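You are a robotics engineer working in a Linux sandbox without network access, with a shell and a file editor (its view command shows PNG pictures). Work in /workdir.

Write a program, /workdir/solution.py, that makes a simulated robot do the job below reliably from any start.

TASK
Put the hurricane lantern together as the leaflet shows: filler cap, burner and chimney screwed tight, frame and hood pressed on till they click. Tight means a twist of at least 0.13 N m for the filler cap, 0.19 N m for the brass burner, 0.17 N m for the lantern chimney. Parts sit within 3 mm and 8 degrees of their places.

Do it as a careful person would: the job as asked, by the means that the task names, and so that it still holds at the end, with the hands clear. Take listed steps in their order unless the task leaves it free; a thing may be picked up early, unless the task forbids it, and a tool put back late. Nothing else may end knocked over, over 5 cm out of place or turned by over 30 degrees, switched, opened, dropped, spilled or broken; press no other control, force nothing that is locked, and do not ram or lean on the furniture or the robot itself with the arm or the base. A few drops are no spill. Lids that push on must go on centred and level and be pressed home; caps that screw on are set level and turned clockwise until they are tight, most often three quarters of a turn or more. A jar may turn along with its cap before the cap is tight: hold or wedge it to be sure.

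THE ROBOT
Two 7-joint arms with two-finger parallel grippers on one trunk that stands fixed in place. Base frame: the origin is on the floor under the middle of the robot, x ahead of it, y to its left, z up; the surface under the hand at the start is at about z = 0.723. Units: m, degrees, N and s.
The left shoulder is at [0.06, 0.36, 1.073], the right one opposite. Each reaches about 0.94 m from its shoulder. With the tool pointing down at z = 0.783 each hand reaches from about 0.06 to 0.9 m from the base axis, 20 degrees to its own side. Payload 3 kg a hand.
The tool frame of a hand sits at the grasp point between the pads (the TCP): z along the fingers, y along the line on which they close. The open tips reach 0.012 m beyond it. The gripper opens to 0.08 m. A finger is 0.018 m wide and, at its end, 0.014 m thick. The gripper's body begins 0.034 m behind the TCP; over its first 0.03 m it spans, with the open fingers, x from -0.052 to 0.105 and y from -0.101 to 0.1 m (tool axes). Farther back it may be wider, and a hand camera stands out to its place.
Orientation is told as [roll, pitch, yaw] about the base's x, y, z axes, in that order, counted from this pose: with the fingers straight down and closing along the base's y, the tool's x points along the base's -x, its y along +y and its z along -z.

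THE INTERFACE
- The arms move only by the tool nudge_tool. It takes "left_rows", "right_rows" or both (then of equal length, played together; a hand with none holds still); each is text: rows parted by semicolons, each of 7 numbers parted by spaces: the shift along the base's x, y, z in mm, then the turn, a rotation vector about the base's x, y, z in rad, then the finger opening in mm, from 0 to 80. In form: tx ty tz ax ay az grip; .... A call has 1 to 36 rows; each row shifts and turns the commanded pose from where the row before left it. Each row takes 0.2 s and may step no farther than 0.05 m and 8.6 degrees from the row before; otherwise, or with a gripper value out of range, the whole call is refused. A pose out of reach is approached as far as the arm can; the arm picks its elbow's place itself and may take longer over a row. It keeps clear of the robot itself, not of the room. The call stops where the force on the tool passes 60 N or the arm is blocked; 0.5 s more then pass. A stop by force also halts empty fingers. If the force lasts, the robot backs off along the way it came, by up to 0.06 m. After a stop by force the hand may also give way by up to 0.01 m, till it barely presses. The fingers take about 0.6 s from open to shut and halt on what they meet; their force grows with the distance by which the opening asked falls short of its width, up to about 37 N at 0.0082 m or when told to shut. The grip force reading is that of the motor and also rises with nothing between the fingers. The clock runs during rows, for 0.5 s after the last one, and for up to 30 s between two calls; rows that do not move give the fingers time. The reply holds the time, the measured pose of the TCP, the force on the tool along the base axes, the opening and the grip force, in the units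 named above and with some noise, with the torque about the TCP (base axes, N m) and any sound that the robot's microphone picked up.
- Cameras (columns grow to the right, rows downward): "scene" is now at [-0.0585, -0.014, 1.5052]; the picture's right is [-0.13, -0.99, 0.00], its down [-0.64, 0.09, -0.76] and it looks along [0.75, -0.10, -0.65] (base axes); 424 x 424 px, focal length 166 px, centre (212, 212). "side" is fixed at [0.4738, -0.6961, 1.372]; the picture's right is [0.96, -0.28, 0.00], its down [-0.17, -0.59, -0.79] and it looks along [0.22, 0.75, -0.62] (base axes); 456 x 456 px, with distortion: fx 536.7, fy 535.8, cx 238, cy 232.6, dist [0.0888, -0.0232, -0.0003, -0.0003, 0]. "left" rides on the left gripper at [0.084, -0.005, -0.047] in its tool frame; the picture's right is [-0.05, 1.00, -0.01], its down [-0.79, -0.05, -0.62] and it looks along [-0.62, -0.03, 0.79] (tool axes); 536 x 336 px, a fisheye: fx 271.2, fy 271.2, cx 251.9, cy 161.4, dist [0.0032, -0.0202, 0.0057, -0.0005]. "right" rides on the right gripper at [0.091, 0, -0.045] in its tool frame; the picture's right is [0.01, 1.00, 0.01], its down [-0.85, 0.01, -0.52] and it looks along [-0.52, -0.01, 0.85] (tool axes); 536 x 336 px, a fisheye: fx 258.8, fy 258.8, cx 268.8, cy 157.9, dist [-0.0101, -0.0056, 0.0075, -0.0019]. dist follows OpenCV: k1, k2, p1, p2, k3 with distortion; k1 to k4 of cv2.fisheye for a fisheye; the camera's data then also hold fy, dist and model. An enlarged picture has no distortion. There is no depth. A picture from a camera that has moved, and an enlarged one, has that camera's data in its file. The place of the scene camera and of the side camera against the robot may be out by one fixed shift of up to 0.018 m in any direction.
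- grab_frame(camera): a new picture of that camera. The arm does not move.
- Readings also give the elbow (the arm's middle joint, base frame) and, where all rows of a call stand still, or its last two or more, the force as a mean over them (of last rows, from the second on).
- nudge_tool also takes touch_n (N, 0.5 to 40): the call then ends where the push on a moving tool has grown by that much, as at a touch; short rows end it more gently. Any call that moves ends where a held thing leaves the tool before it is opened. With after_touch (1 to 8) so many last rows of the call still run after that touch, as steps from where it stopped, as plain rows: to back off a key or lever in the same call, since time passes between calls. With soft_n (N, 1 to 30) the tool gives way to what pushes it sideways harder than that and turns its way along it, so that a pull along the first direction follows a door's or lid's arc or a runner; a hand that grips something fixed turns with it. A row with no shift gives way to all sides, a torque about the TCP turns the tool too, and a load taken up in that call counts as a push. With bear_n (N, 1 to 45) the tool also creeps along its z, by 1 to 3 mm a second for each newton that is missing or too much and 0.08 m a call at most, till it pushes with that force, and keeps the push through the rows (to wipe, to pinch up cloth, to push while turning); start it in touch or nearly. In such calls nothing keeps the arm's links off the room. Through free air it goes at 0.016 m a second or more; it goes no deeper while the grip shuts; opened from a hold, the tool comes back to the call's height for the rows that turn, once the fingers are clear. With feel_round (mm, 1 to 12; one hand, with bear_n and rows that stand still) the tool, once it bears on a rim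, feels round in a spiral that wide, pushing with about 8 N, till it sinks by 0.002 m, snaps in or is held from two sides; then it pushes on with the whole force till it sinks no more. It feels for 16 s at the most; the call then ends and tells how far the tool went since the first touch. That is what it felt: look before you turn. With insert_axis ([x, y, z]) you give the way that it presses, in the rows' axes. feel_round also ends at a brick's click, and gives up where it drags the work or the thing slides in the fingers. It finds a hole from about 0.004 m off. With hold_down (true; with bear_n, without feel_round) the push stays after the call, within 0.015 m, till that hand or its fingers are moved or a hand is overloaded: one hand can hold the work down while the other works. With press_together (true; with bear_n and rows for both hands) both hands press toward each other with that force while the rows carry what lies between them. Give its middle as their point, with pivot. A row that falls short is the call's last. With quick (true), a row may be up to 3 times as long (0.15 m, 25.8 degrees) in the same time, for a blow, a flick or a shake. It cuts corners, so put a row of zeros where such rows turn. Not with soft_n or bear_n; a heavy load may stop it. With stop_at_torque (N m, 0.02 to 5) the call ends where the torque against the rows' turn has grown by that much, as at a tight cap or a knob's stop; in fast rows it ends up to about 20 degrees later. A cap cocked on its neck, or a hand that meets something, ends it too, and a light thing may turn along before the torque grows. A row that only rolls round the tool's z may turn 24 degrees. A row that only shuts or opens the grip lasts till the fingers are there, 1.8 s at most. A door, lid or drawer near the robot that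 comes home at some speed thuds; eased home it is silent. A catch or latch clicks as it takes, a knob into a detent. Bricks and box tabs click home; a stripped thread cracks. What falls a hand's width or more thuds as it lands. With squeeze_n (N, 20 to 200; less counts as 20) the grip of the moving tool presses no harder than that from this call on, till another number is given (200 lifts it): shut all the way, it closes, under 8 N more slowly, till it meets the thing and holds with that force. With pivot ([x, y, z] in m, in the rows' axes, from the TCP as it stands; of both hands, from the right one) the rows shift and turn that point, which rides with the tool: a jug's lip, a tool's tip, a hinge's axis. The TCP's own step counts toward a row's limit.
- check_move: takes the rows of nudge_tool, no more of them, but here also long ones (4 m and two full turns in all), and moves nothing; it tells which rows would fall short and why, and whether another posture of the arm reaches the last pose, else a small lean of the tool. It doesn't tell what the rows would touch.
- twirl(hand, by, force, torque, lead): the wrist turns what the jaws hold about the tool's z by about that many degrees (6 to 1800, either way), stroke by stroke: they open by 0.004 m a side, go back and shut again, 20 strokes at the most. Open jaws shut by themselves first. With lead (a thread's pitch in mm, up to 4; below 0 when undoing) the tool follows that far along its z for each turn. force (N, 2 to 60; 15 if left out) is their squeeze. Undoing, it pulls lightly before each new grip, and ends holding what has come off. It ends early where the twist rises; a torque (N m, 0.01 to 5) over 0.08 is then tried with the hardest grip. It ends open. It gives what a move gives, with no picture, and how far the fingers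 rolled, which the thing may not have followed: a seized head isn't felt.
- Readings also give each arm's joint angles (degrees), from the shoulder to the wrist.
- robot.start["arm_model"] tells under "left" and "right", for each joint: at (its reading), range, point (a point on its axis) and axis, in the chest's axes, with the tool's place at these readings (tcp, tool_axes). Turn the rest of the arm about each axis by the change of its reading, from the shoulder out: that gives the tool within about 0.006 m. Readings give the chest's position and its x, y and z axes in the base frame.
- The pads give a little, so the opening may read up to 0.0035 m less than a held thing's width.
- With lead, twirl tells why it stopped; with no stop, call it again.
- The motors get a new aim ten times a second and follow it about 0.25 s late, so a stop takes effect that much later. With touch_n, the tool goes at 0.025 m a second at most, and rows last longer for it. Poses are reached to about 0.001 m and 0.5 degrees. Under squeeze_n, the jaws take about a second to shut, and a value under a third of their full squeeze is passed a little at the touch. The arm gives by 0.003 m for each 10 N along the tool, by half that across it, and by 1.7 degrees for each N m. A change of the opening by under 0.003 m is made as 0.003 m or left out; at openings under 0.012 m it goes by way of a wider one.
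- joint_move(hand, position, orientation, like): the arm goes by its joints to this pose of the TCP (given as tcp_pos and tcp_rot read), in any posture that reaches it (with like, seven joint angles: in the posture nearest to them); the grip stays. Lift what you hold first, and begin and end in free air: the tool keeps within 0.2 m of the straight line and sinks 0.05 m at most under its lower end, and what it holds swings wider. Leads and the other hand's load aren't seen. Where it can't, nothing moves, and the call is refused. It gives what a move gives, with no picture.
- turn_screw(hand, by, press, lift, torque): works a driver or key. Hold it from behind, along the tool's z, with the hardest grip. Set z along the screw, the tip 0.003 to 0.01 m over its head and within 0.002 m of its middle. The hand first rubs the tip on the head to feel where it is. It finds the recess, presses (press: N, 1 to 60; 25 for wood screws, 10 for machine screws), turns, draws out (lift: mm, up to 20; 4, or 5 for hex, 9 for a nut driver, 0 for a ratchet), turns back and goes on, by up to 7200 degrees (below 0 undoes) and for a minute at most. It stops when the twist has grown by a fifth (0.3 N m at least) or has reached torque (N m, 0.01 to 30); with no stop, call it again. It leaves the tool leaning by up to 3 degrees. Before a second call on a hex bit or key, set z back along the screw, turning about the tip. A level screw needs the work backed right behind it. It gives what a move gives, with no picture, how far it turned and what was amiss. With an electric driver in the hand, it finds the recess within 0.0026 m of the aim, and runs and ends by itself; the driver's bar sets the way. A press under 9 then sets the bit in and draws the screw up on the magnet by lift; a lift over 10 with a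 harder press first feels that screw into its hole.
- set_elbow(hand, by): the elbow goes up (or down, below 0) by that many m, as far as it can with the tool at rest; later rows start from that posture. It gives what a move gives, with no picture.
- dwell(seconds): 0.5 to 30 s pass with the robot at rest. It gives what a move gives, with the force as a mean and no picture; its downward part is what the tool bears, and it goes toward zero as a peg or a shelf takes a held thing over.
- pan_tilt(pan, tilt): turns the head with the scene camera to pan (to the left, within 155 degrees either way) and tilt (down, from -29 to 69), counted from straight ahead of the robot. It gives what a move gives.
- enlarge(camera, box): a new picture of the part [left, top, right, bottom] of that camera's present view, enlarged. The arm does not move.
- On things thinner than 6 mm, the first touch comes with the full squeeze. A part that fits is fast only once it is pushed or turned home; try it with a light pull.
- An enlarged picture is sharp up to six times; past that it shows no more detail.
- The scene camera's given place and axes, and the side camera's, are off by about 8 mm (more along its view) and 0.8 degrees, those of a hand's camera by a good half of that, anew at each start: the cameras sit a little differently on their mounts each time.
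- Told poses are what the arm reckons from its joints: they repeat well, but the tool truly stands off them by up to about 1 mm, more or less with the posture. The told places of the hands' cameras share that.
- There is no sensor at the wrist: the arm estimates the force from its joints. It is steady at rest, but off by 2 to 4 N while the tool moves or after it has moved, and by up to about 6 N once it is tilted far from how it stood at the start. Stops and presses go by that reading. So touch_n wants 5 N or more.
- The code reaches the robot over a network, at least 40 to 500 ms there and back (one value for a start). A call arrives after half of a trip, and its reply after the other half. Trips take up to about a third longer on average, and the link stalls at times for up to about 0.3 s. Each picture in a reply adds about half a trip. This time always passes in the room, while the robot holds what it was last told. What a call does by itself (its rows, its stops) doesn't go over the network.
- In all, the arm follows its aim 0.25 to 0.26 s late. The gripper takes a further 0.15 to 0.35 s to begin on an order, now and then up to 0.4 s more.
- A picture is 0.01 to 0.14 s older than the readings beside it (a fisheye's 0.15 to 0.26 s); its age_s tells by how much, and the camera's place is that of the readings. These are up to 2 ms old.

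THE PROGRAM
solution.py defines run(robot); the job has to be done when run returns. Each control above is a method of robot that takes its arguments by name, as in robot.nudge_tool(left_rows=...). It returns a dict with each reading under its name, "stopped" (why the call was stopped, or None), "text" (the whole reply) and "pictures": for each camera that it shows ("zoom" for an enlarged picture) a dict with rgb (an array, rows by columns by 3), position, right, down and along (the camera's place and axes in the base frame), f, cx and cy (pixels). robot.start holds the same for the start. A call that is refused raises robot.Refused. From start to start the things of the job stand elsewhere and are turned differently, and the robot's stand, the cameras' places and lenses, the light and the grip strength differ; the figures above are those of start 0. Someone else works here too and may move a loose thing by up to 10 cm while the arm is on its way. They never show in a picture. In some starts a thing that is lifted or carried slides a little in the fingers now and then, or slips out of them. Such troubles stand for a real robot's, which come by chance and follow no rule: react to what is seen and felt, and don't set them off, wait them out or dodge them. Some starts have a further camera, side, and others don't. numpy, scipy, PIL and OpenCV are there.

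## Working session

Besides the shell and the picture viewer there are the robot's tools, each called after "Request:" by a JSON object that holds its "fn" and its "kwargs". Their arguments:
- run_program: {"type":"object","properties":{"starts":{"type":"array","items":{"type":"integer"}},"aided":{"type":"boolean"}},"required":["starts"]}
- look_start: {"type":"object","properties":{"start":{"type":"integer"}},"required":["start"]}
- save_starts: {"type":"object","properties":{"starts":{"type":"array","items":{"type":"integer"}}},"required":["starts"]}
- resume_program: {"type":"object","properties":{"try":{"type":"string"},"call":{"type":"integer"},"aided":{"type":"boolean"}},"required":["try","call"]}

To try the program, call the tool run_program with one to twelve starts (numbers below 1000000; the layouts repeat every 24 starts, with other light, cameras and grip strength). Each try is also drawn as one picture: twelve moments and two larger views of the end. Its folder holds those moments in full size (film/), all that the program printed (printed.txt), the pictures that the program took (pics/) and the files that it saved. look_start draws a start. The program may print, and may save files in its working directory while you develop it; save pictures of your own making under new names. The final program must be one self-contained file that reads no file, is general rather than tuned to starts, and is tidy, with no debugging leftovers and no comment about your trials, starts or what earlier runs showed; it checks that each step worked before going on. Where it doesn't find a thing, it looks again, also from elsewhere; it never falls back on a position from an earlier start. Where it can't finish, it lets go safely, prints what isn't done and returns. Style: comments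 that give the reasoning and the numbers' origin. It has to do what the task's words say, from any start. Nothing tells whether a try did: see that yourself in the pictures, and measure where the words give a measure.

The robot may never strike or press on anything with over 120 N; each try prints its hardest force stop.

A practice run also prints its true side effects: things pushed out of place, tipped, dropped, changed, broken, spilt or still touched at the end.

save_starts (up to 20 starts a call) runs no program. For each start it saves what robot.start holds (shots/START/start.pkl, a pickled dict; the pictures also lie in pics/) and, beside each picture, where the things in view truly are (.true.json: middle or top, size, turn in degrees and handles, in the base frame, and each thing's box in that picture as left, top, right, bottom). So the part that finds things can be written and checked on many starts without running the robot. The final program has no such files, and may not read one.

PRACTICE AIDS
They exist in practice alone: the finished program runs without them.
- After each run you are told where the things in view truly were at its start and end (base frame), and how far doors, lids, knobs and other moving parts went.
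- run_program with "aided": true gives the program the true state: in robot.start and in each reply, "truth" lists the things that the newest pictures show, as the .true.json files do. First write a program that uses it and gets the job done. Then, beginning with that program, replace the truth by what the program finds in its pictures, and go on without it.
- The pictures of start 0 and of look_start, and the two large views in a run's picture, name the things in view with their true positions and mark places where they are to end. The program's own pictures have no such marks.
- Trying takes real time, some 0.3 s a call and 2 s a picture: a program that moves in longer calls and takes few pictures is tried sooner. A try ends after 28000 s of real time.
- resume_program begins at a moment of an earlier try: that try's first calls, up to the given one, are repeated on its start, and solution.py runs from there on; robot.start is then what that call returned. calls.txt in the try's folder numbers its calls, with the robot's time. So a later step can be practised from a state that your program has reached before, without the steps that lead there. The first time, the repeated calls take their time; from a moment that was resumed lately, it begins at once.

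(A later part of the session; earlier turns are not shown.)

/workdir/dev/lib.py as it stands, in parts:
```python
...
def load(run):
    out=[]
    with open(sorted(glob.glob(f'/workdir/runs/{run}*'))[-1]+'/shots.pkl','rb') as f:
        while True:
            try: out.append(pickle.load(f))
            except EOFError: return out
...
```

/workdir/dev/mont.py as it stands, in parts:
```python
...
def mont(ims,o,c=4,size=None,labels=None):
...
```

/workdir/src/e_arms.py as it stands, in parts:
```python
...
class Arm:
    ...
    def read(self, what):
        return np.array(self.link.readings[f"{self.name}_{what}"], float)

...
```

```bash
cd /workdir && cat src/a_geometry.py src/b_shapes.py src/c_parts.py
```

```text
import itertools

import cv2
import numpy as np
from scipy import ndimage
from scipy.spatial.transform import Rotation

# --------------------------------------------------------------------------------------
# Geometry. Lengths are in mm and angles in degrees, except where the robot is called.
# --------------------------------------------------------------------------------------

X, Y, Z = np.eye(3)
DOWN = np.diag([-1.0, 1.0, -1.0])  # the tool's axes at roll = pitch = yaw = 0


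def unit(v):
    return v / (np.linalg.norm(v, axis=-1, keepdims=True) + 1e-12)


def rot(vector):
    return Rotation.from_rotvec(vector).as_matrix()


def rotvec(matrix):
    return Rotation.from_matrix(matrix).as_rotvec()


def about(axis, angle):
    return rot(np.asarray(axis, float) * np.radians(angle))


def angle_between(a, b):
    return float(np.degrees(np.arctan2(np.linalg.norm(np.cross(a, b)), np.dot(a, b))))


def swing(a, b):
    """The smallest rotation that takes direction a to direction b."""
    axis = np.cross(a, b)
    if np.linalg.norm(axis) < 1e-9:
        axis = np.cross(a, X if abs(unit(a)[0]) < 0.9 else Y)
    return about(unit(axis), angle_between(a, b))


def heading(v):
    return float(np.degrees(np.arctan2(v[1], v[0])))


def wrap(angle):
    return (angle + 180.0) % 360.0 - 180.0


def tool_axes(yaw, lean=0.0):
    """Fingers down, then leaned about their closing line away from the hand's camera."""
    return about(Z, yaw) @ about(Y, -lean) @ DOWN


class Pose:
    """A rigid placement: origin p, axes in the columns of R."""

    def __init__(self, p=(0, 0, 0), R=np.eye(3)):
        self.p = np.array(p, float)
        self.R = np.array(R, float)

    def __matmul__(self, other):
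        return Pose(self.p + self.R @ other.p, self.R @ other.R)

    def __call__(self, points):
        return np.asarray(points) @ self.R.T + self.p

    def local(self, points):
        return (np.asarray(points) - self.p) @ self.R

    def inverse(self):
        return Pose(-self.p @ self.R, self.R.T)

    def moved(self, shift):
        return Pose(self.p + shift, self.R)

    def turned(self, R, centre):
        return Pose(centre + R @ (self.p - centre), R @ self.R)

    def toward(self, other, share):
        return Pose(self.p + share * (other.p - self.p),
                    rot(share * rotvec(other.R @ self.R.T)) @ self.R)

    def gap(self, other):
        """Distance and angle to another pose."""
        return (float(np.linalg.norm(other.p - self.p)),
                float(np.degrees(np.linalg.norm(rotvec(other.R @ self.R.T)))))

    @property
    def axis(self):
        return self.R[:, 2]

    @property
    def tilt(self):
        return angle_between(self.axis, Z)
# --------------------------------------------------------------------------------------
# Shapes. Every part is a set of turned bodies, so its outline and its creases can be
# worked out for any point of view.
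# --------------------------------------------------------------------------------------

class Lathe:
    """A body of revolution. The profile (radius, height, is a visible crease) runs
    anticlockwise round the material."""

    def __init__(self, colour, profile, pose=Pose()):
        self.colour, self.pose = colour, pose
        self.profile = np.array(profile, float)
        self.r, self.z = self.profile[:, 0], self.profile[:, 1]
        self.crease = self.profile[:, 2] > 0
        self.dr, self.dz = np.diff(self.r), np.diff(self.z)
        self.length = np.hypot(self.dr, self.dz)
        self.nr, self.nz = self.dz / self.length, -self.dr / self.length
        self.offset = self.nr * self.r[:-1] + self.nz * self.z[:-1]

    def placed(self, pose):
        return Lathe(self.colour, self.profile, pose @ self.pose)

    def edges(self, eye, spacing):
        """Points and tangents of the outline and of the creases that face the eye."""
        e = self.pose.local(eye)
        rho, phi = np.hypot(e[0], e[1]) + 1e-9, np.arctan2(e[1], e[0])
        bias = self.nz * e[2] - self.offset
        last = len(self.length) - 1

        counts = np.rint(2 * np.pi * self.r / spacing).astype(int)
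        ring = np.repeat(np.arange(len(counts)), counts)
        turn = 2 * np.pi * (np.arange(len(ring)) - (np.cumsum(counts) - counts)[ring]) / counts[ring]
        before, after = np.maximum(ring - 1, 0), np.minimum(ring, last)
        seen_before = (self.nr[before] * rho * np.cos(turn) + bias[before] > 0) & (ring > 0)
        seen_after = (self.nr[after] * rho * np.cos(turn) + bias[after] > 0) & (ring <= last)
        convex = self.dr[before] * self.dz[after] - self.dz[before] * self.dr[after] > 0
        keep = np.where(self.crease[ring], seen_before | seen_after, convex & (seen_before != seen_after))
        ring, turn = ring[keep], turn[keep] + phi
        points = [np.c_[self.r[ring] * np.cos(turn), self.r[ring] * np.sin(turn), self.z[ring]]]
        tangents = [np.c_[-np.sin(turn), np.cos(turn), 0 * turn]]

        grazed = np.abs(bias) < np.abs(self.nr) * rho
        counts = np.rint(self.length / spacing).astype(int) * grazed
        side = np.repeat(np.arange(len(counts)), counts)
        along = (np.arange(len(side)) - (np.cumsum(counts) - counts)[side] + 0.5) / counts[side]
        r, z = self.r[side] + along * self.dr[side], self.z[side] + along * self.dz[side]
        for sign in (-1, 1):
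            turn = phi + sign * np.arccos(-bias[side] / (self.nr[side] * rho))
            points.append(np.c_[r * np.cos(turn), r * np.sin(turn), z])
            tangents.append(unit(np.c_[self.dr[side] * np.cos(turn), self.dr[side] * np.sin(turn), self.dz[side]]))
        return self.pose(np.vstack(points)), np.vstack(tangents) @ self.pose.R.T

    def hides(self, points, eye):
        """Which points have this body between them and the eye (rays against cones)."""
        p = self.pose.local(points)
        d = unit(self.pose.local(eye) - p)
        px, py, pz, dx, dy, dz = (v[:, None] for v in (*p.T, *d.T))
        k, w = self.nr ** 2, self.offset - self.nz * pz
        a = k * (dx * dx + dy * dy) - (self.nz * dz) ** 2 + 1e-12
        b = k * (px * dx + py * dy) + w * self.nz * dz
        root = np.sqrt(np.maximum(b * b - a * (k * (px * px + py * py) - w * w), 0))
        hidden = np.zeros(len(p), bool)
        for t in ((-b - root) / a, (-b + root) / a):
            r, z = np.hypot(px + t * dx, py + t * dy) - self.r[:-1], pz + t * dz - self.z[:-1]
            along = (r * self.dr + z * self.dz) / self.length ** 2
            on_face = (np.abs(r * self.nr + z * self.nz) < 0.01) & (along >= 0) & (along <= 1)
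            hidden |= (on_face & (t > 0.5)).any(1)
        return hidden

    def surface(self, spacing):
        """Evenly spread points of the surface, and their normals."""
        points, normals = [], []
        for j, length in enumerate(self.length):
            count = int(np.ceil(length / spacing))
            for along in (np.arange(count) + 0.5) / count:
                r, z = self.r[j] + along * self.dr[j], self.z[j] + along * self.dz[j]
                turn = np.linspace(0, 2 * np.pi, max(4, int(2 * np.pi * r / spacing)), endpoint=False)
                out = np.c_[np.cos(turn), np.sin(turn), 0 * turn]
                points.append(r * out + z * Z)
                normals.append(self.nr[j] * out + self.nz[j] * Z)
        return self.pose(np.vstack(points)), np.vstack(normals) @ self.pose.R.T


def tube(colour, radius, path):
    """A bent tube as a chain of cylinders."""
    path = np.array(path, float)
    return [Lathe(colour, [(radius, 0, 0), (radius, np.linalg.norm(b - a), 0)], Pose(a, swing(Z, b - a)))
            for a, b in zip(path, path[1:])]


class Shape:
    """A rigid thing. Its origin is the middle of its foot, with z up along its axis."""

    def __init__(self, bodies, is_round=True):
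        self.bodies, self.is_round = bodies, is_round
        self.cloud = np.vstack([body.surface(3.0)[0] for body in bodies])
        self.height = max(body.pose(body.z[:, None] * Z)[:, 2].max() for body in bodies)
        self.middle = self.height / 2 * Z
        self.radius = float(np.hypot(self.cloud[:, 0], self.cloud[:, 1]).max())
        self.extent = float(np.linalg.norm(self.cloud - self.middle, axis=1).max())

    def unhidden(self, points, eye):
        seen = np.ones(len(points), bool)
        for body in self.bodies:
            if body.colour != "glass":
                seen[seen] = ~body.hides(points[seen], eye)
        return seen

    def edges(self, eye, spacing):
        points, tangents = map(np.vstack, zip(*(body.edges(eye, spacing) for body in self.bodies)))
        seen = self.unhidden(points, eye)
        return points[seen], tangents[seen]
# --------------------------------------------------------------------------------------
# The lantern's parts, measured in close-ups of a lantern whose tank is 118 mm across.
# All parts of one lantern share one scale, which is measured on the tank.
# --------------------------------------------------------------------------------------

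SOCKET_X = 48.9  # the frame's two sockets lie on the tank's x axis,
FILLER_Y = -41.2  # the filler neck on its y axis


def hoop(height):
    turns = np.radians(np.arange(-90, 316, 45))
    return Lathe("steel", [(37.8 + 1.5 * np.cos(a), height + 1.5 * np.sin(a), 0) for a in turns])


def frame_leg(side):
    path = [(SOCKET_X, 14.5), (SOCKET_X, 23.1), (55.5, 38.2), (55.5, 84.1), (45.0, 103.0), (30.0, 103.4)]
    pin = Lathe("blue", [(0, 0, 0), (3.5, 0, 1), (4.3, 1.2, 0), (4.3, 14.5, 0)], Pose(side * SOCKET_X * X))
    return [pin] + tube("blue", 4.7, [(side * x, 0, z) for x, z in path])


SHAPES = {
    "tank": Shape([
        Lathe("blue", [(0, 0, 0), (59.6, 0, 1), (59.6, 2, 0), (57.4, 6, 0), (57.4, 28.9, 0), (58.9, 29.7, 1),
                       (57.0, 31.9, 1), (0, 31.9, 0)]),
        Lathe("brass", [(9.7, 31.9, 1), (9.7, 43.9, 1), (6.7, 43.9, 1), (6.7, 31.9, 0)]),
        Lathe("brass", [(6.3, 31.9, 1), (6.3, 39.5, 0), (5.5, 40.7, 0), (4.6, 40.7, 1), (0, 40.7, 0)],
              Pose(FILLER_Y * Y)),
        *(Lathe("blue", [(7.7, 31.9, 1), (7.7, 45.8, 1), (4.9, 45.6, 1), (4.9, 31.9, 0)], Pose(side * SOCKET_X * X))
          for side in (1, -1))], is_round=False),
    "cap": Shape([Lathe("brass", [(0, 0, 0), (10.9, 0, 1), (11.0, 11.9, 0), (9.8, 14.5, 1), (0, 14.5, 0)])]),
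    "burner": Shape([Lathe("brass", [(0, 0, 0), (16.5, 0, 1), (16.4, 17.8, 1), (7.4, 18.3, 1), (7.4, 30.0, 1),
                                     (4.3, 29.7, 1), (4.3, 15, 0)])]),
    "wick": Shape([
        Lathe("steel", [(0, 0, 0), (3.0, 0, 0), (3.7, 2, 0), (3.7, 35.2, 0)]),
        Lathe("brass", [(3.7, 35.2, 0), (6.4, 35.2, 1), (6.4, 45.9, 1), (3.4, 45.9, 1)]),
        Lathe("dark", [(3.4, 45.9, 0), (3.4, 50.0, 0), (2.3, 51.6, 0), (0, 51.6, 0)])]),
    "cone": Shape([Lathe("steel", [(0, 0, 0), (23.9, 0, 1), (23.9, 24.6, 1), (19.7, 24.6, 1), (19.7, 31.8, 0),
                                   (17.7, 40.8, 0), (11.0, 48.6, 1), (8.5, 48.6, 1)]),
                   Lathe("dark", [(8.5, 48.6, 0), (0, 48.6, 0)])]),
    "plate": Shape([Lathe("blue", [(20.3, 0, 1), (41.5, 0, 1), (41.5, 8.2, 1), (39.6, 8.2, 1), (39.6, 2.4, 1),
                                   (25.1, 2.4, 1), (25.1, 8.2, 1), (23.1, 8.2, 1), (23.1, 2.4, 1), (20.3, 2.4, 1),
                                   (20.3, 0, 0)])]),
    "globe": Shape([Lathe("glass", [(26.1, 0, 1), (28.5, 0, 1), (28.5, 5.9, 0), (32.7, 15.4, 0), (34.7, 28.0, 0),
                                    (33.0, 40.8, 0), (24.6, 65.1, 0), (24.6, 72.5, 1), (22.2, 72.5, 1),
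                                    (22.2, 65.1, 0), (30.6, 40.8, 0), (32.3, 28.0, 0), (30.3, 15.4, 0),
                                    (26.1, 5.9, 0), (26.1, 0, 0)])]),
    "guard": Shape([hoop(1.5), hoop(47.6)]),
    "frame": Shape([
        Lathe("blue", [(26.0, 95.6, 1), (29.3, 95.6, 1), (29.3, 108.8, 1), (18.1, 108.8, 0)]),
        Lathe("brass", [(18.1, 108.8, 1), (18.1, 116.3, 1), (15.0, 116.3, 1), (15.0, 103.8, 0)]),
        *frame_leg(1), *frame_leg(-1)], is_round=False),
    "chimney": Shape([Lathe("blue", [(0, 0, 0), (23.3, 0, 1), (23.3, 21.9, 0), (22.2, 24.6, 1), (6.6, 24.7, 1)]),
                      Lathe("steel", [(6.6, 24.7, 0), (6.6, 30.6, 0), (5.6, 32.2, 1), (0, 32.2, 0)])]),
    "hood": Shape([Lathe("blue", [(0, 0, 0), (27.7, 0, 1), (27.7, 3.8, 1), (10.1, 14.3, 0), (4.7, 14.3, 1)]),
                   Lathe("brass", [(4.7, 14.3, 0), (4.7, 21.0, 0), (9.5, 21.0, 1), (9.5, 26.7, 0), (7.4, 28.7, 0),
                                   (0, 28.7, 0)])]),
}
```

```bash
cd /workdir && cat src/d_vision.py src/e_arms.py
```

```text
# --------------------------------------------------------------------------------------
# Pictures, and the fit of a shape to the edges in them.
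# --------------------------------------------------------------------------------------

class Mount:
    """How a camera truly sits, against its told place: shift (mm) and turn (mrad)."""

    def __init__(self):
        self.error = np.zeros(6)

    def correct(self, told):
        return told @ Pose(self.error[:3], rot(self.error[3:] / 1000))


class View:
    """An enlarged picture, which is a plain pinhole view."""

    def __init__(self, picture, mount, boxes=()):
        self.rgb, self.mount, self.boxes = picture["rgb"], mount, boxes
        self.told = camera_pose(picture)
        self.f = picture["f"]
        self.centre = np.array([picture["cx"], picture["cy"]]) - 0.5
        # In the logarithm an edge is as strong in the hand's shadow as in the light.
        level = cv2.GaussianBlur(np.log(self.rgb.astype(np.float32) + 25), (0, 0), 1.0)
        self.slope_x = cv2.Sobel(level, -1, 1, 0, scale=1 / 8)
        self.slope_y = cv2.Sobel(level, -1, 0, 1, scale=1 / 8)
        self.grain = max(0.002, float(np.median(np.sqrt((self.slope_x ** 2 + self.slope_y ** 2).sum(2)))))

    @property
    def camera(self):
        return self.mount.correct(self.told)

    def project(self, points):
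        q = self.camera.local(points)
        return self.centre + self.f * q[..., :2] / np.maximum(q[..., 2:], 1.0)

    def shows(self, points):
        """Which points are inside the picture and not behind a hand."""
        uv = self.project(points)
        seen = ((uv > 3) & (uv < np.array(self.rgb.shape[1::-1]) - 4)).all(-1)
        eye = self.camera.p
        for box in self.boxes:
            seen[seen] = ~box.hides(points[seen], eye)
        return seen

    def edges_across(self, uv, normals, reach):
        """Offsets (px) and strengths (0 to 1) of the edges that cross each normal squarely."""
        steps = np.arange(-reach - 1, reach + 2, dtype=np.float32)
        at = (uv[:, None] + steps[:, None] * normals[:, None]).astype(np.float32)
        sx = cv2.remap(self.slope_x, at, None, cv2.INTER_LINEAR)
        sy = cv2.remap(self.slope_y, at, None, cv2.INTER_LINEAR)
        nx, ny = normals.astype(np.float32).T[:, :, None, None]
        across = np.sqrt(((sx * nx + sy * ny) ** 2).sum(2))
        whole = (sx ** 2 + sy ** 2).sum(2)[:, 1:-1] + 1e-12
        low, mid, high = across[:, :-2], across[:, 1:-1], across[:, 2:]
        peak = (mid >= low) & (mid > high)
        offsets = steps[1:-1] + peak * 0.5 * (high - low) / np.maximum(2 * mid - low - high, 1e-9)
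        clear = mid ** 2 / (mid ** 2 + (2.5 * self.grain) ** 2)
        bold = 0.6 + 0.4 * mid / (mid + 0.05)
        return offsets, peak * clear * bold * (mid ** 2 / whole) ** 4


def camera_pose(picture):
    axes = np.c_[picture["right"], picture["down"], picture["along"]]
    return Pose(1000 * np.asarray(picture["position"]), rot(rotvec(axes)))


class Match:
    """The edge points of a shape in one view, with the picture's edges near each."""

    def __init__(self, view, shape, pose, scale, reach):
        self.view = view
        points, tangents = shape.edges(pose.local(view.camera.p) / scale, max(0.7, shape.extent / 35))
        world = pose(scale * points)
        uv = view.project(world)
        run = view.project(world + tangents @ pose.R.T) - uv
        self.zoom = view.f / max(view.camera.local(pose(scale * shape.middle))[2], 30.0)  # px per mm
        keep = view.shows(world) & (np.linalg.norm(run, axis=1) > 0.2 * self.zoom)
        self.share = keep.mean() if len(keep) else 0.0
        self.points, self.uv = points[keep], uv[keep]
        self.normals = unit(run[keep, ::-1] * [1, -1])
        if keep.any():
            self.offsets, self.strengths = view.edges_across(self.uv, self.normals, int(reach * self.zoom) + 3)

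    def misses(self, pose, scale, blur):
        """For each point: how far off its likely edge it is (px), and how sure that edge is."""
        now = ((self.view.project(pose(scale * self.points)) - self.uv) * self.normals).sum(1)
        miss = now[:, None] - self.offsets
        weight = self.strengths * np.exp(-0.5 * (miss / max(blur * self.zoom, 0.8)) ** 2)
        total = weight.sum(1) + 1e-9
        return (weight * miss).sum(1) / total, total / (total + 0.15), weight.max(1)


class Fit:
    """A shape's pose, with the share of its edges that the pictures bear out."""

    def __init__(self, pose, scale, support, in_view):
        self.pose, self.scale, self.support, self.in_view = pose, scale, support, in_view


def fit(shape, views, pose, scale, blurs=(2.0, 1.2, 0.7, 0.4, 0.25), shift=10.0, tilt=10.0,
        scale_spread=1e-5, mount=None):
    """Pulls the shape's edges onto those of the pictures, ever more choosily (blurs, in mm).
    shift, tilt and scale_spread tell how far the first guess may be off. With a mount, that
    camera's seat is solved for too."""
    guess, first_scale = pose, scale
    # The mount's spreads are the stated ones for a hand camera: 4 to 5 mm and 0.45 degrees.
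    spread = np.r_[np.ones(3) * shift, np.radians([tilt, tilt, 1e-3 if shape.is_round else 20.0]),
                   scale_spread, np.array([3, 3, 5, 8, 8, 8]) * (1.0 if mount else 1e-4)]
    for blur in blurs:
        matches = [Match(view, shape, pose, scale, 2.5 * blur) for view in views]
        in_view = max(match.share for match in matches)
        matches = [match for match in matches if len(match.points)]
        if not matches:
            return Fit(pose, scale, 0.0, 0.0)
        for _ in range(5):
            middle = pose(scale * shape.middle)
            drift = np.r_[middle - guess(first_scale * shape.middle), rotvec(guess.R.T @ pose.R),
                          scale - first_scale, mount.error if mount else np.zeros(6)]
            normal, right = np.diag(spread ** -2.0), -drift / spread ** 2
            for match in matches:
                view, camera = match.view, match.view.camera
                miss, weight, _ = match.misses(pose, scale, blur)
                arm = match.points - shape.middle
                q = camera.local(pose(scale * match.points))
                by_q = view.f / q[:, 2:] * np.c_[match.normals, -(match.normals * q[:, :2]).sum(1) / q[:, 2]]
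                by_world = by_q @ camera.R.T
                by_own = by_world @ pose.R
                by_mount = np.c_[-by_q, np.cross(by_q, q) / 1000] * (view.mount is mount)
                slopes = np.c_[by_world, scale * np.cross(arm, by_own), (arm * by_own).sum(1), by_mount]
                # Neighbouring points err together, so each counts as good to 2 blurs + 0.5 mm only.
                weight = weight / ((2 * blur + 0.5) * match.zoom) ** 2
                normal += slopes.T @ (slopes * weight[:, None])
                right -= slopes.T @ (weight * miss)
            step = 1.5 * np.linalg.solve(normal, right)  # soft matches understate the miss
            scale += step[6]
            R = pose.R @ rot(step[3:6])
            pose = Pose(middle + step[:3] - R @ (scale * shape.middle), R)
            if mount:
                mount.error = mount.error + step[7:]
    support = np.concatenate([match.misses(pose, scale, max(blur, 0.4))[2] for match in matches]).mean()
    return Fit(pose, scale, float(support), float(in_view))
# --------------------------------------------------------------------------------------
# The arms: their reach, their bulk, their moves and their cameras.
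# --------------------------------------------------------------------------------------

class Trouble(Exception):
    """A step did not go as planned."""


class Box:
    def __init__(self, pose, low, high):
        self.pose, self.low, self.high = pose, np.minimum(low, high), np.maximum(low, high)

    def hides(self, points, eye, margin=1.5):
        p = self.pose.local(points)
        ray = self.pose.local(eye) - p + 1e-9
        a, b = (self.low - margin - p) / ray, (self.high + margin - p) / ray
        return np.maximum(np.minimum(a, b).max(-1), 0) < np.minimum(np.maximum(a, b).min(-1), 1)


# Corners in tool axes, from the data sheet and from pictures that one hand took of the other.
# A finger's y counts from its pad's face.
FINGER = [((-9, 0, -8), (9, 14.5, 12)), ((-10, 5, -17), (10, 21, -8)), ((-10.5, 7, -36), (10.5, 26, -17))]
PALM = [((-21, -102, -105), (21, 102, -34)), ((-53, -18, -90), (0, 18, -45)),
        ((-46, -46, -270), (46, 46, -100)), ((-75, 0, -155), (0, 75, -105))]
CAMERA = [((72, -22, -92), (116, 22, -47)), ((20, -8, -105), (80, 8, -65))]
FULL_STRETCH = 717.0  # shoulder to wrist; the links add up to 719


def finger_corners(opening):
    return [[(x, side * (y + opening / 2), z) for x, y, z in corners] for corners in FINGER for side in (1, -1)]


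class Link:
    """The line to the robot, with its newest readings."""

    def __init__(self, robot):
        self.robot, self.readings = robot, robot.start

    def call(self, name, **arguments):
        try:
            reply = getattr(self.robot, name)(**arguments)
        except self.robot.Refused as refusal:
            raise Trouble(f"{name} was refused: {refusal}")
        if "left_tcp_pos" in reply:
            self.readings = reply
        return reply


class Arm:
    def __init__(self, link, name):
        self.link, self.name = link, name
        self.side = 1 if name == "left" else -1
        self.opening = 80.0
        start = link.robot.start
        chest = Pose(1000 * np.array(start["chest position"]), np.array(start["chest axes"]).T)
        model = start["arm_model"][name]
        self.zero = np.radians(model["at"])
        self.low, self.high = np.radians(model["range"]).T
        self.pivots = chest(1000 * np.array(model["point"]))
        self.axes = unit(np.array(model["axis"])) @ chest.R.T
        self.zero_tool = chest @ Pose(1000 * np.array(model["tcp"]), np.array(model["tool_axes"]).T)
        self.shoulder = self.pivots[0]
        self.lens = start["pictures"][name]
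        self.camera_seat = self.pose.inverse() @ camera_pose(self.lens)
        self.mount = Mount()
        self.aim = self.pose  # rows count from the commanded pose, not from the measured one

    # ---- readings

    def read(self, what):
        return np.array(self.link.readings[f"{self.name}_{what}"], float)

    @property
    def pose(self):
        turn = Rotation.from_euler("xyz", self.read("tcp_rot"), degrees=True).as_matrix()
        return Pose(1000 * self.read("tcp_pos"), turn @ DOWN)

    @property
    def width(self):
        return 1000 * float(self.read("gripper_width"))

    def bearing(self, point):
        return heading(point - self.shoulder)

    # ---- reach

    def chain(self, joints):
        """Tool pose and joint axes for many postures at once."""
        R, p = np.eye(3)[None].repeat(len(joints), 0), np.zeros((len(joints), 3))
        axes, pivots = [], []
        for axis, pivot, turn in zip(self.axes, self.pivots, (joints - self.zero).T):
            axes.append(R @ axis)
            pivots.append(R @ pivot + p)
            R = R @ rot(turn[:, None] * axis)
            p = pivots[-1] - R @ pivot
        return R @ self.zero_tool.p + p, R @ self.zero_tool.R, np.stack(axes, 1), np.stack(pivots, 1)

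    def solve(self, poses):
        """Postures for tool poses, and the slack of each: how many mm the arm could still stretch,
        less if a joint is near its stop (1 mm a degree). Below 0 the pose is out of reach."""
        p, R = np.array([pose.p for pose in poses]), np.array([pose.R for pose in poses])
        usual = np.radians([0, 35, 0, 95, 0, 50, 0])  # elbow up, hand down over the table
        joints = usual[None].repeat(len(p), 0)
        joints[:, 0] = np.arctan2(*(p - self.shoulder)[:, 1::-1].T) * self.axes[0, 2]
        _, now, axes, _ = self.chain(joints)
        own = now.transpose(0, 2, 1) @ R
        roll = np.arctan2(own[:, 1, 0] - own[:, 0, 1], own[:, 0, 0] + own[:, 1, 1])
        middle = (self.low[6] + self.high[6]) / 2
        roll *= np.sign((axes[:, 6] * now[:, :, 2]).sum(1))
        joints[:, 6] = middle + np.radians(wrap(np.degrees(roll - middle)))
        for _ in range(25):
            at, now, axes, pivots = self.chain(joints)
            miss = np.c_[(p - at) / 300, rotvec(R @ now.transpose(0, 2, 1))]
            slopes = np.concatenate([np.cross(axes, at[:, None] - pivots) / 300, axes], 2)
            normal = slopes.transpose(0, 2, 1) @ slopes + 0.002 * np.eye(6)
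            step = (slopes @ np.linalg.solve(normal, miss[..., None]))[..., 0]
            joints = joints + step / np.maximum(1, np.abs(step).max(1, keepdims=True) / 0.4)
            joints[:, 3] = np.maximum(joints[:, 3], np.radians(30))  # the arm is straight at 27
        stretch = FULL_STRETCH - np.linalg.norm(pivots[:, 4] + p - at - self.shoulder, axis=1)
        stops = np.degrees(np.minimum(joints - self.low, self.high - joints).min(1)) - 4
        slack = np.minimum(stretch, stops)
        return joints, np.where(np.linalg.norm(miss, axis=1) < 0.01, slack, np.minimum(slack, -1))

    def slack(self, poses):
        return self.solve(poses)[1] if len(poses) else np.zeros(0)

    # ---- moves

    def rows(self, poses, step, turn):
        rows, last = [], self.aim
        for pose in poses:
            distance, angle = last.gap(pose)
            count = max(1, int(np.ceil(max(distance / step, angle / turn))))
            rows += [np.r_[pose.p - last.p, rotvec(pose.R @ last.R.T)] / count] * count
            last = pose
        return rows

    def text(self, rows):
        return ";".join(" ".join(f"{value:.5f}" for value in (*row, self.opening)) for row in rows)

    def play(self, rows, **options):
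        for first in range(0, len(rows), 36):
            batch = rows[first:first + 36]
            reply = self.link.call("nudge_tool", **{f"{self.name}_rows": self.text(batch)}, **options)
            if reply["stopped"] or "bear_n" in options or "soft_n" in options:
                self.aim = self.pose
                break
            for row in batch:
                self.aim = Pose(self.aim.p + row[:3], rot(row[3:]) @ self.aim.R)
        return reply

    def move(self, *poses, step=35.0, turn=8.0, rest=0, **options):
        return self.play(self.rows(poses, step, turn) + [np.zeros(6)] * rest, **options)

    def jaws(self, opening, **options):
        self.opening = float(np.clip(opening, 0, 80))
        return self.play([np.zeros(6)], **options)

    # ---- pictures

    def look(self, point, radius, others=()):
        """An enlarged picture of the ball round a point, or None if that is out of the camera's view."""
        q = self.mount.correct(self.pose @ self.camera_seat).local(point)
        off_axis = np.arctan2(np.hypot(q[0], q[1]), q[2])
        u, v = np.array([self.lens["cx"], self.lens["cy"]]) + self.lens["f"] * off_axis * unit(q[:2])
        height, width = self.lens["rgb"].shape[:2]
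        if not (0 < u < width and 0 < v < height):
            return None
        half = np.clip(self.lens["f"] * np.arctan(radius / np.linalg.norm(q)), width / 12, height / 2)
        half = min(half, u, width - u)
        tall = min(half, v, height - v)  # the picture comes square, so a flat box keeps the middle
        box = [int(u - half), int(v - tall), int(u + half), int(v + tall)]
        picture = self.link.call("enlarge", camera=self.name, box=box)["pictures"]["zoom"]
        boxes = [Box(arm.pose, *corners) for arm in (self, *others) for corners in finger_corners(arm.width) + PALM]
        return View(picture, self.mount, boxes)
```

```bash
cd /workdir && cat dev/dbg.py dev/p0.py dev/p1.py dev/p2.py dev/lib.py dev/ov.py dev/truth.py
```

```text
import pickle, time, re
np.set_printoptions(precision=2,suppress=True,linewidth=200)
NAMES={'tank':'lantern tank','cap':'filler cap','burner':'brass burner','wick':'wick holder','cone':'burner cone','plate':'globe plate','globe':'glass globe','guard':'wire guard','frame':'lantern frame','chimney':'lantern chimney','hood':'lantern hood'}
TRUTH={}; LOG=open('log.txt','w'); NCALL=[0]; SHOTS=[]
def log(*a): print(*a,file=LOG,flush=True)
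def tpose(n):
    t=TRUTH[NAMES[n]]; return Pose(np.r_[t['centre'][:2],t['foot_top_z'][0]]*1000,about(Z,t['yaw']))
def tstr(*ns): return ' | '.join(f"{n} {[round(v*1000) for v in t['centre']]} yaw {t['yaw']} tilt {t['tilt']} z {[round(v*1000) for v in t['foot_top_z']]}" for n in ns for t in [TRUTH.get(NAMES[n])] if t)
_call=Link.call
def _dcall(self,name,**k):
    if not TRUTH: TRUTH.update({t['name']:t for t in self.robot.start.get('truth',[])})
    NCALL[0]+=1
    r=_call(self,name,**k)
    TRUTH.update({t['name']:t for t in r.get('truth',[])})
    if name not in('enlarge','grab_frame'):
        extra=[l for l in r['text'].split('\n') if not re.match(r'(t:|left_|right_|chest|head pan|left joints|right joints)',l)]
        hs=[k['hand']] if 'hand' in k else [h for h in('left','right') if h+'_rows' in k]
        o={a:b for a,b in k.items() if not a.endswith('rows') and a!='hand'}
        s=' '.join(f"{h[0]} {np.array(r[h+'_tcp_pos'])*1000} {np.array(r[h+'_tcp_rot'])} F{np.array(r[h+'_wrist_force'])} M{np.array(r[h+'_wrist_torque'])} w{1000*r[h+'_gripper_width']:.1f} g{r[h+'_gripper_force']}" for h in hs if h+'_tcp_pos' in r)
        log(f"  #{NCALL[0]} {name[:5]} t{r.get('t')}",o or '',re.sub(r'\s+',' ',s),extra or '')
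    return r
Link.call=_dcall
def overlay(view,items,name):
    im=(255*(view.rgb/255)**.75).astype('uint8').copy()
    for (shape,pose,scale),col in zip(items,[(255,0,0),(0,255,0),(255,255,0)]):
        P,_=shape.edges(pose.local(view.camera.p)/scale,max(1,shape.extent/20)); W=pose(P*scale); W=W[view.shows(W)]
        for u,v in view.project(W): cv2.circle(im,(int(round(u*8)),int(round(v*8))),6,col,-1,cv2.LINE_AA,3)
    cv2.imwrite(f'o_{NCALL[0]:03d}_{name}.jpg',im[::-1,::-1,::-1])
_look=Arm.look; KEEP=[False]; TAG=['']
_vinit=View.__init__
def _dvinit(self,picture,mount,boxes=()):
    _vinit(self,picture,mount,boxes); self.picture=picture
View.__init__=_dvinit
def _dlook(self,point,radius,*a,**k):
    v=_look(self,point,radius,*a,**k)
    if v is not None and KEEP[0]:
        z=dict(v.picture); z['png']=cv2.imencode('.png',z.pop('rgb'))[1]
        z.update(tag=TAG[0],cam=self.name,call=NCALL[0],tool=(self.pose.p,self.pose.R),seat=(self.camera_seat.p,self.camera_seat.R),width=self.width,mount=self.mount.error.copy(),
                 boxes=[(b.pose.p,b.pose.R,b.low,b.high) for b in v.boxes],truth={n:TRUTH.get(m) for n,m in NAMES.items()},point=point)
        with open('shots.pkl','ab') as f: pickle.dump(z,f)
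    return v
Arm.look=_dlook
SC=[1.0]
def viewpose(a,P,yaw,lean,d,off=20):
    R=tool_axes(yaw,lean); ray=R@np.array([-np.sin(np.radians(off)),0,np.cos(np.radians(off))])
    return Pose(P-ray*d-R@a.camera_seat.p,R)
def travel(a,pose,z=900,**k):
    p0=a.pose; z=max(z,min(p0.p[2],pose.p[2]))
    return a.move(Pose([*p0.p[:2],max(z,p0.p[2])],p0.R),Pose([*pose.p[:2],max(z,pose.p[2])],pose.R),pose,**k)
def settle(a,pose):
    for _ in range(2):
        if a.pose.gap(pose)[0]>.35: a.move(pose)
def calibrate(a,guess,leans=0):
    c=guess(SHAPES['tank'].middle); az=a.bearing(c); vs=[]
    for dy,lean,d,off in [(0,0,200,20),(-60*a.side,0,200,20),(50*a.side,0,200,20),(0,30,260,28)]:
        a.move(viewpose(a,c,az+dy,lean,d,off),rest=2); vs.append(a.look(c,75))
    F=fit(SHAPES['tank'],vs,guess,SC[0],blurs=(5,3,2,1.2,.7,.4,.25),tilt=.05,scale_spread=.03,mount=a.mount)
    log('calib',a.name,F.pose.p,heading(F.pose.R[:,0]),F.scale,F.support,a.mount.error,tstr('tank')); SC[0]=F.scale
    for i,v in enumerate(vs): overlay(v,[(SHAPES['tank'],F.pose,F.scale)],f'cal{i}')
    return F.pose
def see(a,n,guess,tilt=.05,shift=5,views=(),tag='',shape=None,rad=None):
    sh=shape or SHAPES[n]; v=a.look(guess(sh.middle),rad or sh.extent+8)
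    F=fit(sh,[*views,v],guess,SC[0],tilt=tilt,shift=shift); overlay(v,[(sh,F.pose,SC[0])],n+tag)
    log('see',n,tag,F.pose.p,'d',F.pose.p-guess.p,'axis',np.degrees(F.pose.axis[:2]),round(F.support,2),tstr(n))
    return F.pose,v
def locate(a,n,guess,tilt=.05,d=200,shape=None):
    c=guess((shape or SHAPES[n]).middle); az=a.bearing(c)
    travel(a,viewpose(a,c,az-25,10,d,28),rest=2); P,v=see(a,n,guess,tilt,shape=shape)
    a.move(viewpose(a,c,az+25,10,d,28),rest=2); return see(a,n,P,tilt,views=[v],shape=shape)[0]
def grab(a,g,opening,**k):
    a.opening=opening; travel(a,g.moved(25*Z)); a.move(g,step=10); settle(a,g); a.jaws(0,**k)
def snap(link,P,name,rad=90):
    pic=link.robot.start['pictures']['side']; q=camera_pose(pic).local(P); u,v=np.array([pic['cx'],pic['cy']])+pic['f']*q[:2]/q[2]; h=pic['f']*rad/q[2]
    z=link.call('enlarge',camera='side',box=[int(max(0,u-h)),int(max(0,v-h)),int(min(456,u+h)),int(min(456,v+h))])['pictures']['zoom']
    cv2.imwrite(f'o_{NCALL[0]:03d}_{name}.jpg',z['rgb'][...,::-1])
def run(robot):
    link=Link(robot); L,R=Arm(link,'left'),Arm(link,'right')
    R.move(Pose([450,-400,1000],tool_axes(0)))
    T=calibrate(L,tpose('tank')); s=SC[0]
    az=L.bearing(T.p); g=Pose(T(s*31.9*Z)+14*Z,tool_axes(az,0))
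    grab(L,g,32); link.call('dwell',seconds=.5)
    L.move(L.pose.moved(8*Z),step=4,rest=3); snap(link,T.p,'lift'); log(tstr('tank'))
    d=np.array([-65,-30,0]); L.move(L.pose.moved(d),step=15); L.move(g.moved(d-3*Z),touch_n=8); L.jaws(40)
    T=locate(L,'tank',T.moved(d))
    for n,gz,op,seat,top in (('cap',13.5,36,FILLER_Y*Y,40.7),('burner',14,46,0*Y,43.9)):
        P=locate(L,n,tpose(n)); g=Pose(P(gz*Z),tool_axes(L.bearing(P.p)))
        grab(L,g,op); held=L.pose.inverse()@P
        tgt=T(s*(seat+top*Z)); yaw=L.bearing(tgt)
        if n=='cap': yaw=yaw+(heading(T.R[:,1])-yaw+90)%180-90
        H=Pose(tgt+(gz+12)*Z,tool_axes(yaw)); travel(L,H,z=850,rest=2)
        P,_=see(L,n,L.pose@held,tilt=3,shift=1.5,tag='held'); held=L.pose.inverse()@P; log('held',held.p)
        see(L,'tank',T,tag='hover')
        H=Pose(tgt+(gz+1)*Z,H.R); L.move(H,step=6); settle(L,H)
        L.move(H.moved(-12*Z),step=1,touch_n=6); link.call('dwell',seconds=.5)
        P,_=see(L,n,L.pose@held,tilt=3,shift=1.5,tag='on'); log('depth',(tgt-P.p))
        for k in range(2):
            link.call('twirl',hand='left',by=400,force=25,torque=.25,lead=2)
            L.opening=L.width; see(L,n,tpose(n),tilt=3,tag='tw'); log(tstr('tank'))
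        L.jaws(op); T=locate(L,'tank',T); log(tstr(n))
def run(robot):
    link=Link(robot); L,R=Arm(link,'left'),Arm(link,'right'); KEEP[0]=True
    park=lambda a:Pose([450,400*a.side,1000],tool_axes(0))
    R.move(park(R))
    for a in (L,R):
        c=tpose('tank')(23*Z); az=a.bearing(c); TAG[0]='tank'
        for dy,lean,d,off in [(0,0,330,25),(0,10,150,35),(-60*a.side,0,220,25),(50*a.side,0,220,25),(-35*a.side,15,220,30),(35*a.side,15,220,30),(0,35,260,28)]:
            P=viewpose(a,c,az+dy,lean,d,off); q,sl=a.solve([P])
            if sl[0]<3: continue
            a.move(P,rest=2); log('err',a.pose.p-P.p,np.degrees(q[0]),a.read('joint angles'),sl); a.look(c,75)
        TAG[0]='finger'
        for w in (80,40,10):
            a.jaws(w); a.move(rest=2); log('err',a.pose.p-a.aim.p); a.look(a.pose(-8*Z),w/2+38)
        a.opening=80; a.move(park(a),rest=2)
        for sg in (1,-1): a.look(a.pose([0,50*sg,-8]),26)
import glob,sys,pickle,time
sys.path.insert(0,'/workdir/dev')
for _f in sorted(glob.glob('/workdir/src/[a-y]_*.py')): exec(compile(open(_f).read(),_f,'exec'))
from mont import mont
np.set_printoptions(precision=2,suppress=True,linewidth=170)
def overlay(view,shape,pose,scale,col=(255,0,0),im=None,k=1,sp=None):
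    if im is None: im=cv2.resize((255*(view.rgb/255)**.75).astype('uint8'),None,fx=k,fy=k,interpolation=cv2.INTER_CUBIC)
    P,_=shape.edges(pose.local(view.camera.p)/scale,sp or max(.8,shape.extent/25)); W=pose(P*scale); W=W[view.shows(W)]
    for u,v in (view.project(W)+.5)*k-.5: cv2.circle(im,(int(round(u*8)),int(round(v*8))),6,col,-1,cv2.LINE_AA,3)
    return im
def load(run):
    out=[]
    with open(sorted(glob.glob(f'/workdir/runs/{run}*'))[-1]+'/shots.pkl','rb') as f:
        while True:
            try: out.append(pickle.load(f))
            except EOFError: return out
def mkview(s,mount=None):
    if mount is None: mount=Mount(); mount.error=s['mount'].copy()
    v=View(dict(s,rgb=cv2.imdecode(s['png'],1)),mount,[Box(Pose(p,R),a,b) for p,R,a,b in s['boxes']]); v.s=s; return v
import sys,glob,re,cv2; from mont import mont
d=sorted(glob.glob(f'/workdir/runs/{sys.argv[1]}*'))[-1]
fs=[f for f in sorted(glob.glob(d+'/o_*.jpg')) if re.search(sys.argv[2],f.split('/')[-1])]
size=int(sys.argv[3]) if len(sys.argv)>3 else 400
mont([cv2.imread(f)[...,::-1] for f in fs],'a.png',min(len(fs),max(1,1700//size)),size=size,labels=[f.split('/')[-1][2:-4] for f in fs])
import json,pickle,glob
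def truth(s):
    T={}
    for c in ['scene','side','left','right']:
        try: d=json.load(open(f'/workdir/shots/{s}/pics/000_{c}.true.json'))
        except: continue
        for x in d['things']: T.setdefault(x['name'],x)
    return T
def start(s): return pickle.load(open(f'/workdir/shots/{s}/start.pkl','rb'))
PARTS=['lantern tank','wick holder','brass burner','burner cone','globe plate','glass globe','wire guard','lantern frame','lantern chimney','lantern hood','filler cap']
```

```bash
cd /workdir && ls -la --time-style=full-iso runs/008_start*/log.txt runs/008_start*/solution.py runs/008_start*/shots.pkl; cat runs/008_start0/log.txt | cut -c1-200
```

```text
-rw-r--r-- 1 agent agent    4004 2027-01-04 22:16:21.798562861 +0000 runs/008_start0/log.txt
-rw-r--r-- 1 agent agent 7272215 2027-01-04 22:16:23.542562935 +0000 runs/008_start0/shots.pkl
-rw-r--r-- 1 agent agent   34210 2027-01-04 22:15:41.380123912 +0000 runs/008_start0/solution.py
-rw-r--r-- 1 agent agent    4016 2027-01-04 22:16:28.076408452 +0000 runs/008_start16/log.txt
-rw-r--r-- 1 agent agent 7105837 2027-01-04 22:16:29.650563193 +0000 runs/008_start16/shots.pkl
-rw-r--r-- 1 agent agent   34210 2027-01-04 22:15:47.200860896 +0000 runs/008_start16/solution.py
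-rw-r--r-- 1 agent agent    4030 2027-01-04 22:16:27.415036499 +0000 runs/008_start3/log.txt
-rw-r--r-- 1 agent agent 7349465 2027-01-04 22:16:29.070563168 +0000 runs/008_start3/shots.pkl
-rw-r--r-- 1 agent agent   34210 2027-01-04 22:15:45.951458182 +0000 runs/008_start3/solution.py
-rw-r--r-- 1 agent agent    4227 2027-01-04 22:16:27.695124769 +0000 runs/008_start9/log.txt
-rw-r--r-- 1 agent agent 7564940 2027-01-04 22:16:29.338563179 +0000 runs/008_start9/shots.pkl
-rw-r--r-- 1 agent agent   34210 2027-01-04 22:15:46.151711495 +0000 runs/008_start9/solution.py
  #1 nudge t1.6  r [ 449.8 -400.1 999.6] [ 0.1 -0.1 0.1] F[ 2. 0.5 -0.6] M[-0.09 0.18 0.01] w79.9 g0.0 
  #2 nudge t4.4  l [ 740.2 17.1 1003.7] [ 0.1 -0.1 -27.1] F[-0.3 0.8 -0.4] M[-0.15 0.02 -0.06] w79.9 g0.1 
err [ 0.31 -0.02 -0.38] [26.75 44.96 -0.   61.12 -0.   73.92 -0.4 ] [20.  45.4 11.2 61.2 -8.4 74.   3.1] [29.49]
  #4 nudge t7.2  l [776.6 -1.3 826.2] [ 0.1 -9.8 -27.1] F[-0.5 1.3 0. ] M[-0.21 -0.06 -0.04] w79.9 g0.0 
err [ 0.86 -0.03 -0.13] [26.74 59.74  0.03 64.21  0.05 46.06 -0.43] [ 21.   60.5   9.2  63.5 -10.5  47.    4.3] [35.26]
  #6 nudge t9.7  l [763.4 44.7 883.9] [ 0.1 -15. -62. ] F[-0.7 0.1 -0.8] M[-0.04 -0.11 0.03] w79.9 g0.1 
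err [ 0.88 -0.    0.05] [ 18.68  46.44   5.38  80.41   8.54  42.06 -45.94] [  5.4  49.   22.9  80.2 -10.4  42.1 -35.7] [48.56]
  #8 nudge t13.1  l [725.3 -16.6 884. ] [ 0.1 -15.1 7.9] F[ 0.6 1.4 -1.2] M[-0.22 -0.08 -0.07] w79.9 g0.1 
err [ 0.89 -0.33  0.15] [35.1  45.14 -5.45 82.79 -8.59 40.88 45.44] [ 33.8  45.3  -3.8  82.4 -10.4  41.2  46.5] [49.86]
  #10 nudge t15.9  l [670. 54. 879.1] [ -0.1 -35. -27.3] F[ 0.1 1.3 -0.2] M[-0.31 -0.16 -0.13] w79.9 g0.0 
err [ 1.64  0.18 -0.5 ] [ 26.    31.72   0.78 120.13   0.44  -6.84  -1.07] [ 22.5  32.2   0.2 118.4 -25.6  -6.1  21.6] [22.16]
  #12 nudge t17.3  l [670.1 53.9 879.3] [ -0.1 -35. -27.3] F[-0.1 1.3 -0.1] M[-0.29 -0.16 -0.14] w79.9 g0.0 
  #13 nudge t18.4  l [670.1 53.9 879.3] [ -0.1 -35. -27.3] F[-0.2 1.2 -0.1] M[-0.3 -0.16 -0.13] w79.9 g0.0 
err [ 1.74  0.08 -0.3 ]
  #15 nudge t20.4  l [670.1 53.9 879.3] [ -0.1 -35. -27.3] F[-0.3 1.4 -0.1] M[-0.31 -0.19 -0.14] w40.1 g0.0 
  #16 nudge t21.5  l [670.1 53.9 879.3] [ -0.1 -35. -27.3] F[-0.2 1.2 -0.2] M[-0.29 -0.18 -0.13] w40.1 g0.1 
err [ 1.74  0.08 -0.3 ]
  #18 nudge t23.3  l [670.1 53.9 879.3] [ -0.1 -35. -27.3] F[-0.3 1.3 -0.1] M[-0.31 -0.18 -0.13] w10.1 g0.0 
  #19 nudge t24.4  l [670.1 53.9 879.3] [ -0.1 -35. -27.3] F[-0.3 1.1 -0.1] M[-0.29 -0.18 -0.13] w10.1 g0.1 
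err [ 1.74  0.08 -0.3 ]
  #21 nudge t28.6  l [ 450.9 399.3 1000.5] [ 0.1 -0.1 0.1] F[ 0.2 1.4 -0.3] M[-0.04 0.03 -0.1 ] w79.9 g0.1 
  #24 nudge t33.4  r [ 742.9 -32.6 1005.4] [ 0.1 0. 25.4] F[ 0.7 0.3 -1.7] M[-0.01 0.01 0.01] w79.9 g0.0 
err [-0.11  0.46 -0.22] [25.58 43.7   0.   63.07 -0.01 73.23  0.07] [19.7 43.9  9.5 63.3 -6.7 73.3  3.1] [33.17]
  #26 nudge t36.2  r [779. -15.5 829.2] [ 0. -9.9 25.3] F[ 0.8 -0.7 -0.2] M[0.06 0.09 0.03] w79.9 g0.1 
err [-0.03  0.37  0.08] [25.58 58.29 -0.01 66.46 -0.02 45.24  0.07] [20.5 58.6  7.7 66.4 -8.9 45.7  4.4] [36.71]
  #28 nudge t38.8  r [758.6 -61.2 886.9] [ -0.2 -14.9 60.6] F[ 0.1 1.1 -0.6] M[-0.07 0. -0.12] w79.9 g0.1 
err [-0.21 -0.06 -0.34] [ 17.5   44.19   5.49  83.93   8.67  40.67 -45.48] [  4.8  46.3  21.6  84.   -8.8  40.6 -35.9] [50.81]
  #30 nudge t42.1  r [731.7 -2.4 887.2] [ 0. -15. -9.7] F[ 2.6 0.9 -1.8] M[-0.2 0.36 -0.1 ] w79.9 g0.1 
err [-0.42  0.58 -0.04] [33.62 44.4  -5.49 83.55 -8.68 40.86 45.57] [33.5 44.4 -5.2 83.6 -9.  40.9 46. ] [50.6]
  #32 nudge t45.1  r [668.3 -67.8 884.6] [ 0.1 -35. 25.4] F[ 1.5 -1.2 0. ] M[0.17 0.27 0.09] w79.9 g0.0 
err [-0.16  0.84 -0.47] [ 25.72  30.26  -0.14 121.67  -0.07  -6.95   0.17] [ 23.5  30.6  -1.7 120.5 -24.   -6.6  21.6] [22.05]
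  #34 nudge t46.5  r [668.3 -67.7 884.7] [ 0.1 -35. 25.4] F[ 1.5 -1.2 0. ] M[0.16 0.27 0.09] w79.9 g0.0 
  #35 nudge t47.6  r [668.3 -67.7 884.7] [ 0.1 -35. 25.4] F[ 1.5 -1.2 0. ] M[0.17 0.27 0.09] w79.9 g0.2 
err [-0.16  0.94 -0.37]
  #37 nudge t49.4  r [668.3 -67.7 884.7] [ 0.1 -35. 25.4] F[ 1.4 -1.1 0. ] M[0.16 0.26 0.08] w40.1 g0.1 
  #38 nudge t50.5  r [668.4 -67.7 884.7] [ 0.1 -35. 25.4] F[ 1.5 -1.2 0.1] M[0.16 0.26 0.09] w40.1 g0.1 
err [-0.06  0.94 -0.37]
  #40 nudge t52.4  r [668.4 -67.7 884.7] [ 0.1 -35. 25.4] F[ 1.4 -1.2 0. ] M[0.17 0.26 0.09] w10.1 g0.0 
  #41 nudge t53.5  r [668.4 -67.7 884.7] [ 0.1 -35. 25.4] F[ 1.4 -1.2 0. ] M[0.16 0.26 0.09] w10.1 g0.1 
err [-0.06  0.94 -0.37]
  #43 nudge t57.5  r [ 449.5 -399.2 1000.2] [-0.1 0.1 0.1] F[ 1.1 -0.4 -1. ] M[ 0.05 0.27 -0.05] w79.7 g0.0 
```

View /workdir/start0/pics/000_side.png

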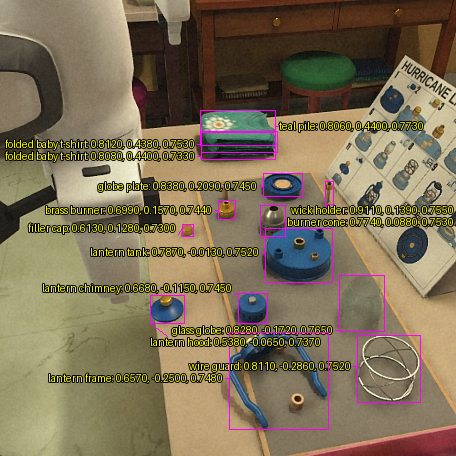

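```bash
cd /workdir && cat dev/mont.py && cat > /tmp/a.py <<'E'
exec(open('/workdir/dev/lib.py').read())
S=load('008_start0')
print([(s['tag'],s['cam'],round(s['width'],1),round(s['f'])) for s in S])
F=[s for s in S if s['tag']=='finger'][:5]
S2=load('008_start9'); F+=[s for s in S2 if s['tag']=='finger'][5:6]
mont([cv2.imdecode(s['png'],1)[::-1,::-1] for s in F],'a.png',3,size=536)
E
python3 /tmp/a.py
```

```text
import cv2,numpy as np,sys
def mont(ims,o,c=4,size=None,labels=None):
    ims=[i.copy() for i in ims]
    if size: ims=[cv2.resize(i,(size,int(size*i.shape[0]/i.shape[1])),interpolation=cv2.INTER_AREA) for i in ims]
    H=max(i.shape[0] for i in ims);W=max(i.shape[1] for i in ims)
    ims=[np.pad(i,((0,H-i.shape[0]),(0,W-i.shape[1]),(0,0))) for i in ims]
    if labels:
        for i,l in zip(ims,labels):
            cv2.putText(i,str(l),(3,14),0,.45,(0,0,0),3);cv2.putText(i,str(l),(3,14),0,.45,(255,255,0),1)
    while len(ims)%c: ims.append(ims[0]*0)
    cv2.imwrite('/workdir/view/'+o,np.vstack([np.hstack(ims[i:i+c]) for i in range(0,len(ims),c)])[...,::-1])
[('tank', 'left', 79.9, 1081), ('tank', 'left', 79.9, 477), ('tank', 'left', 79.9, 723), ('tank', 'left', 79.9, 718), ('tank', 'left', 79.9, 855), ('finger', 'left', 79.9, 299), ('finger', 'left', 40.1, 344), ('finger', 'left', 10.1, 475), ('finger', 'left', 79.9, 506), ('finger', 'left', 79.9, 669), ('tank', 'right', 79.9, 1138), ('tank', 'right', 79.9, 476), ('tank', 'right', 79.9, 750), ('tank', 'right', 79.9, 754), ('tank', 'right', 79.9, 885), ('finger', 'right', 79.9, 276), ('finger', 'right', 40.1, 365), ('finger', 'right', 10.1, 499), ('finger', 'right', 79.7, 614), ('finger', 'right', 79.7, 615)]
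```

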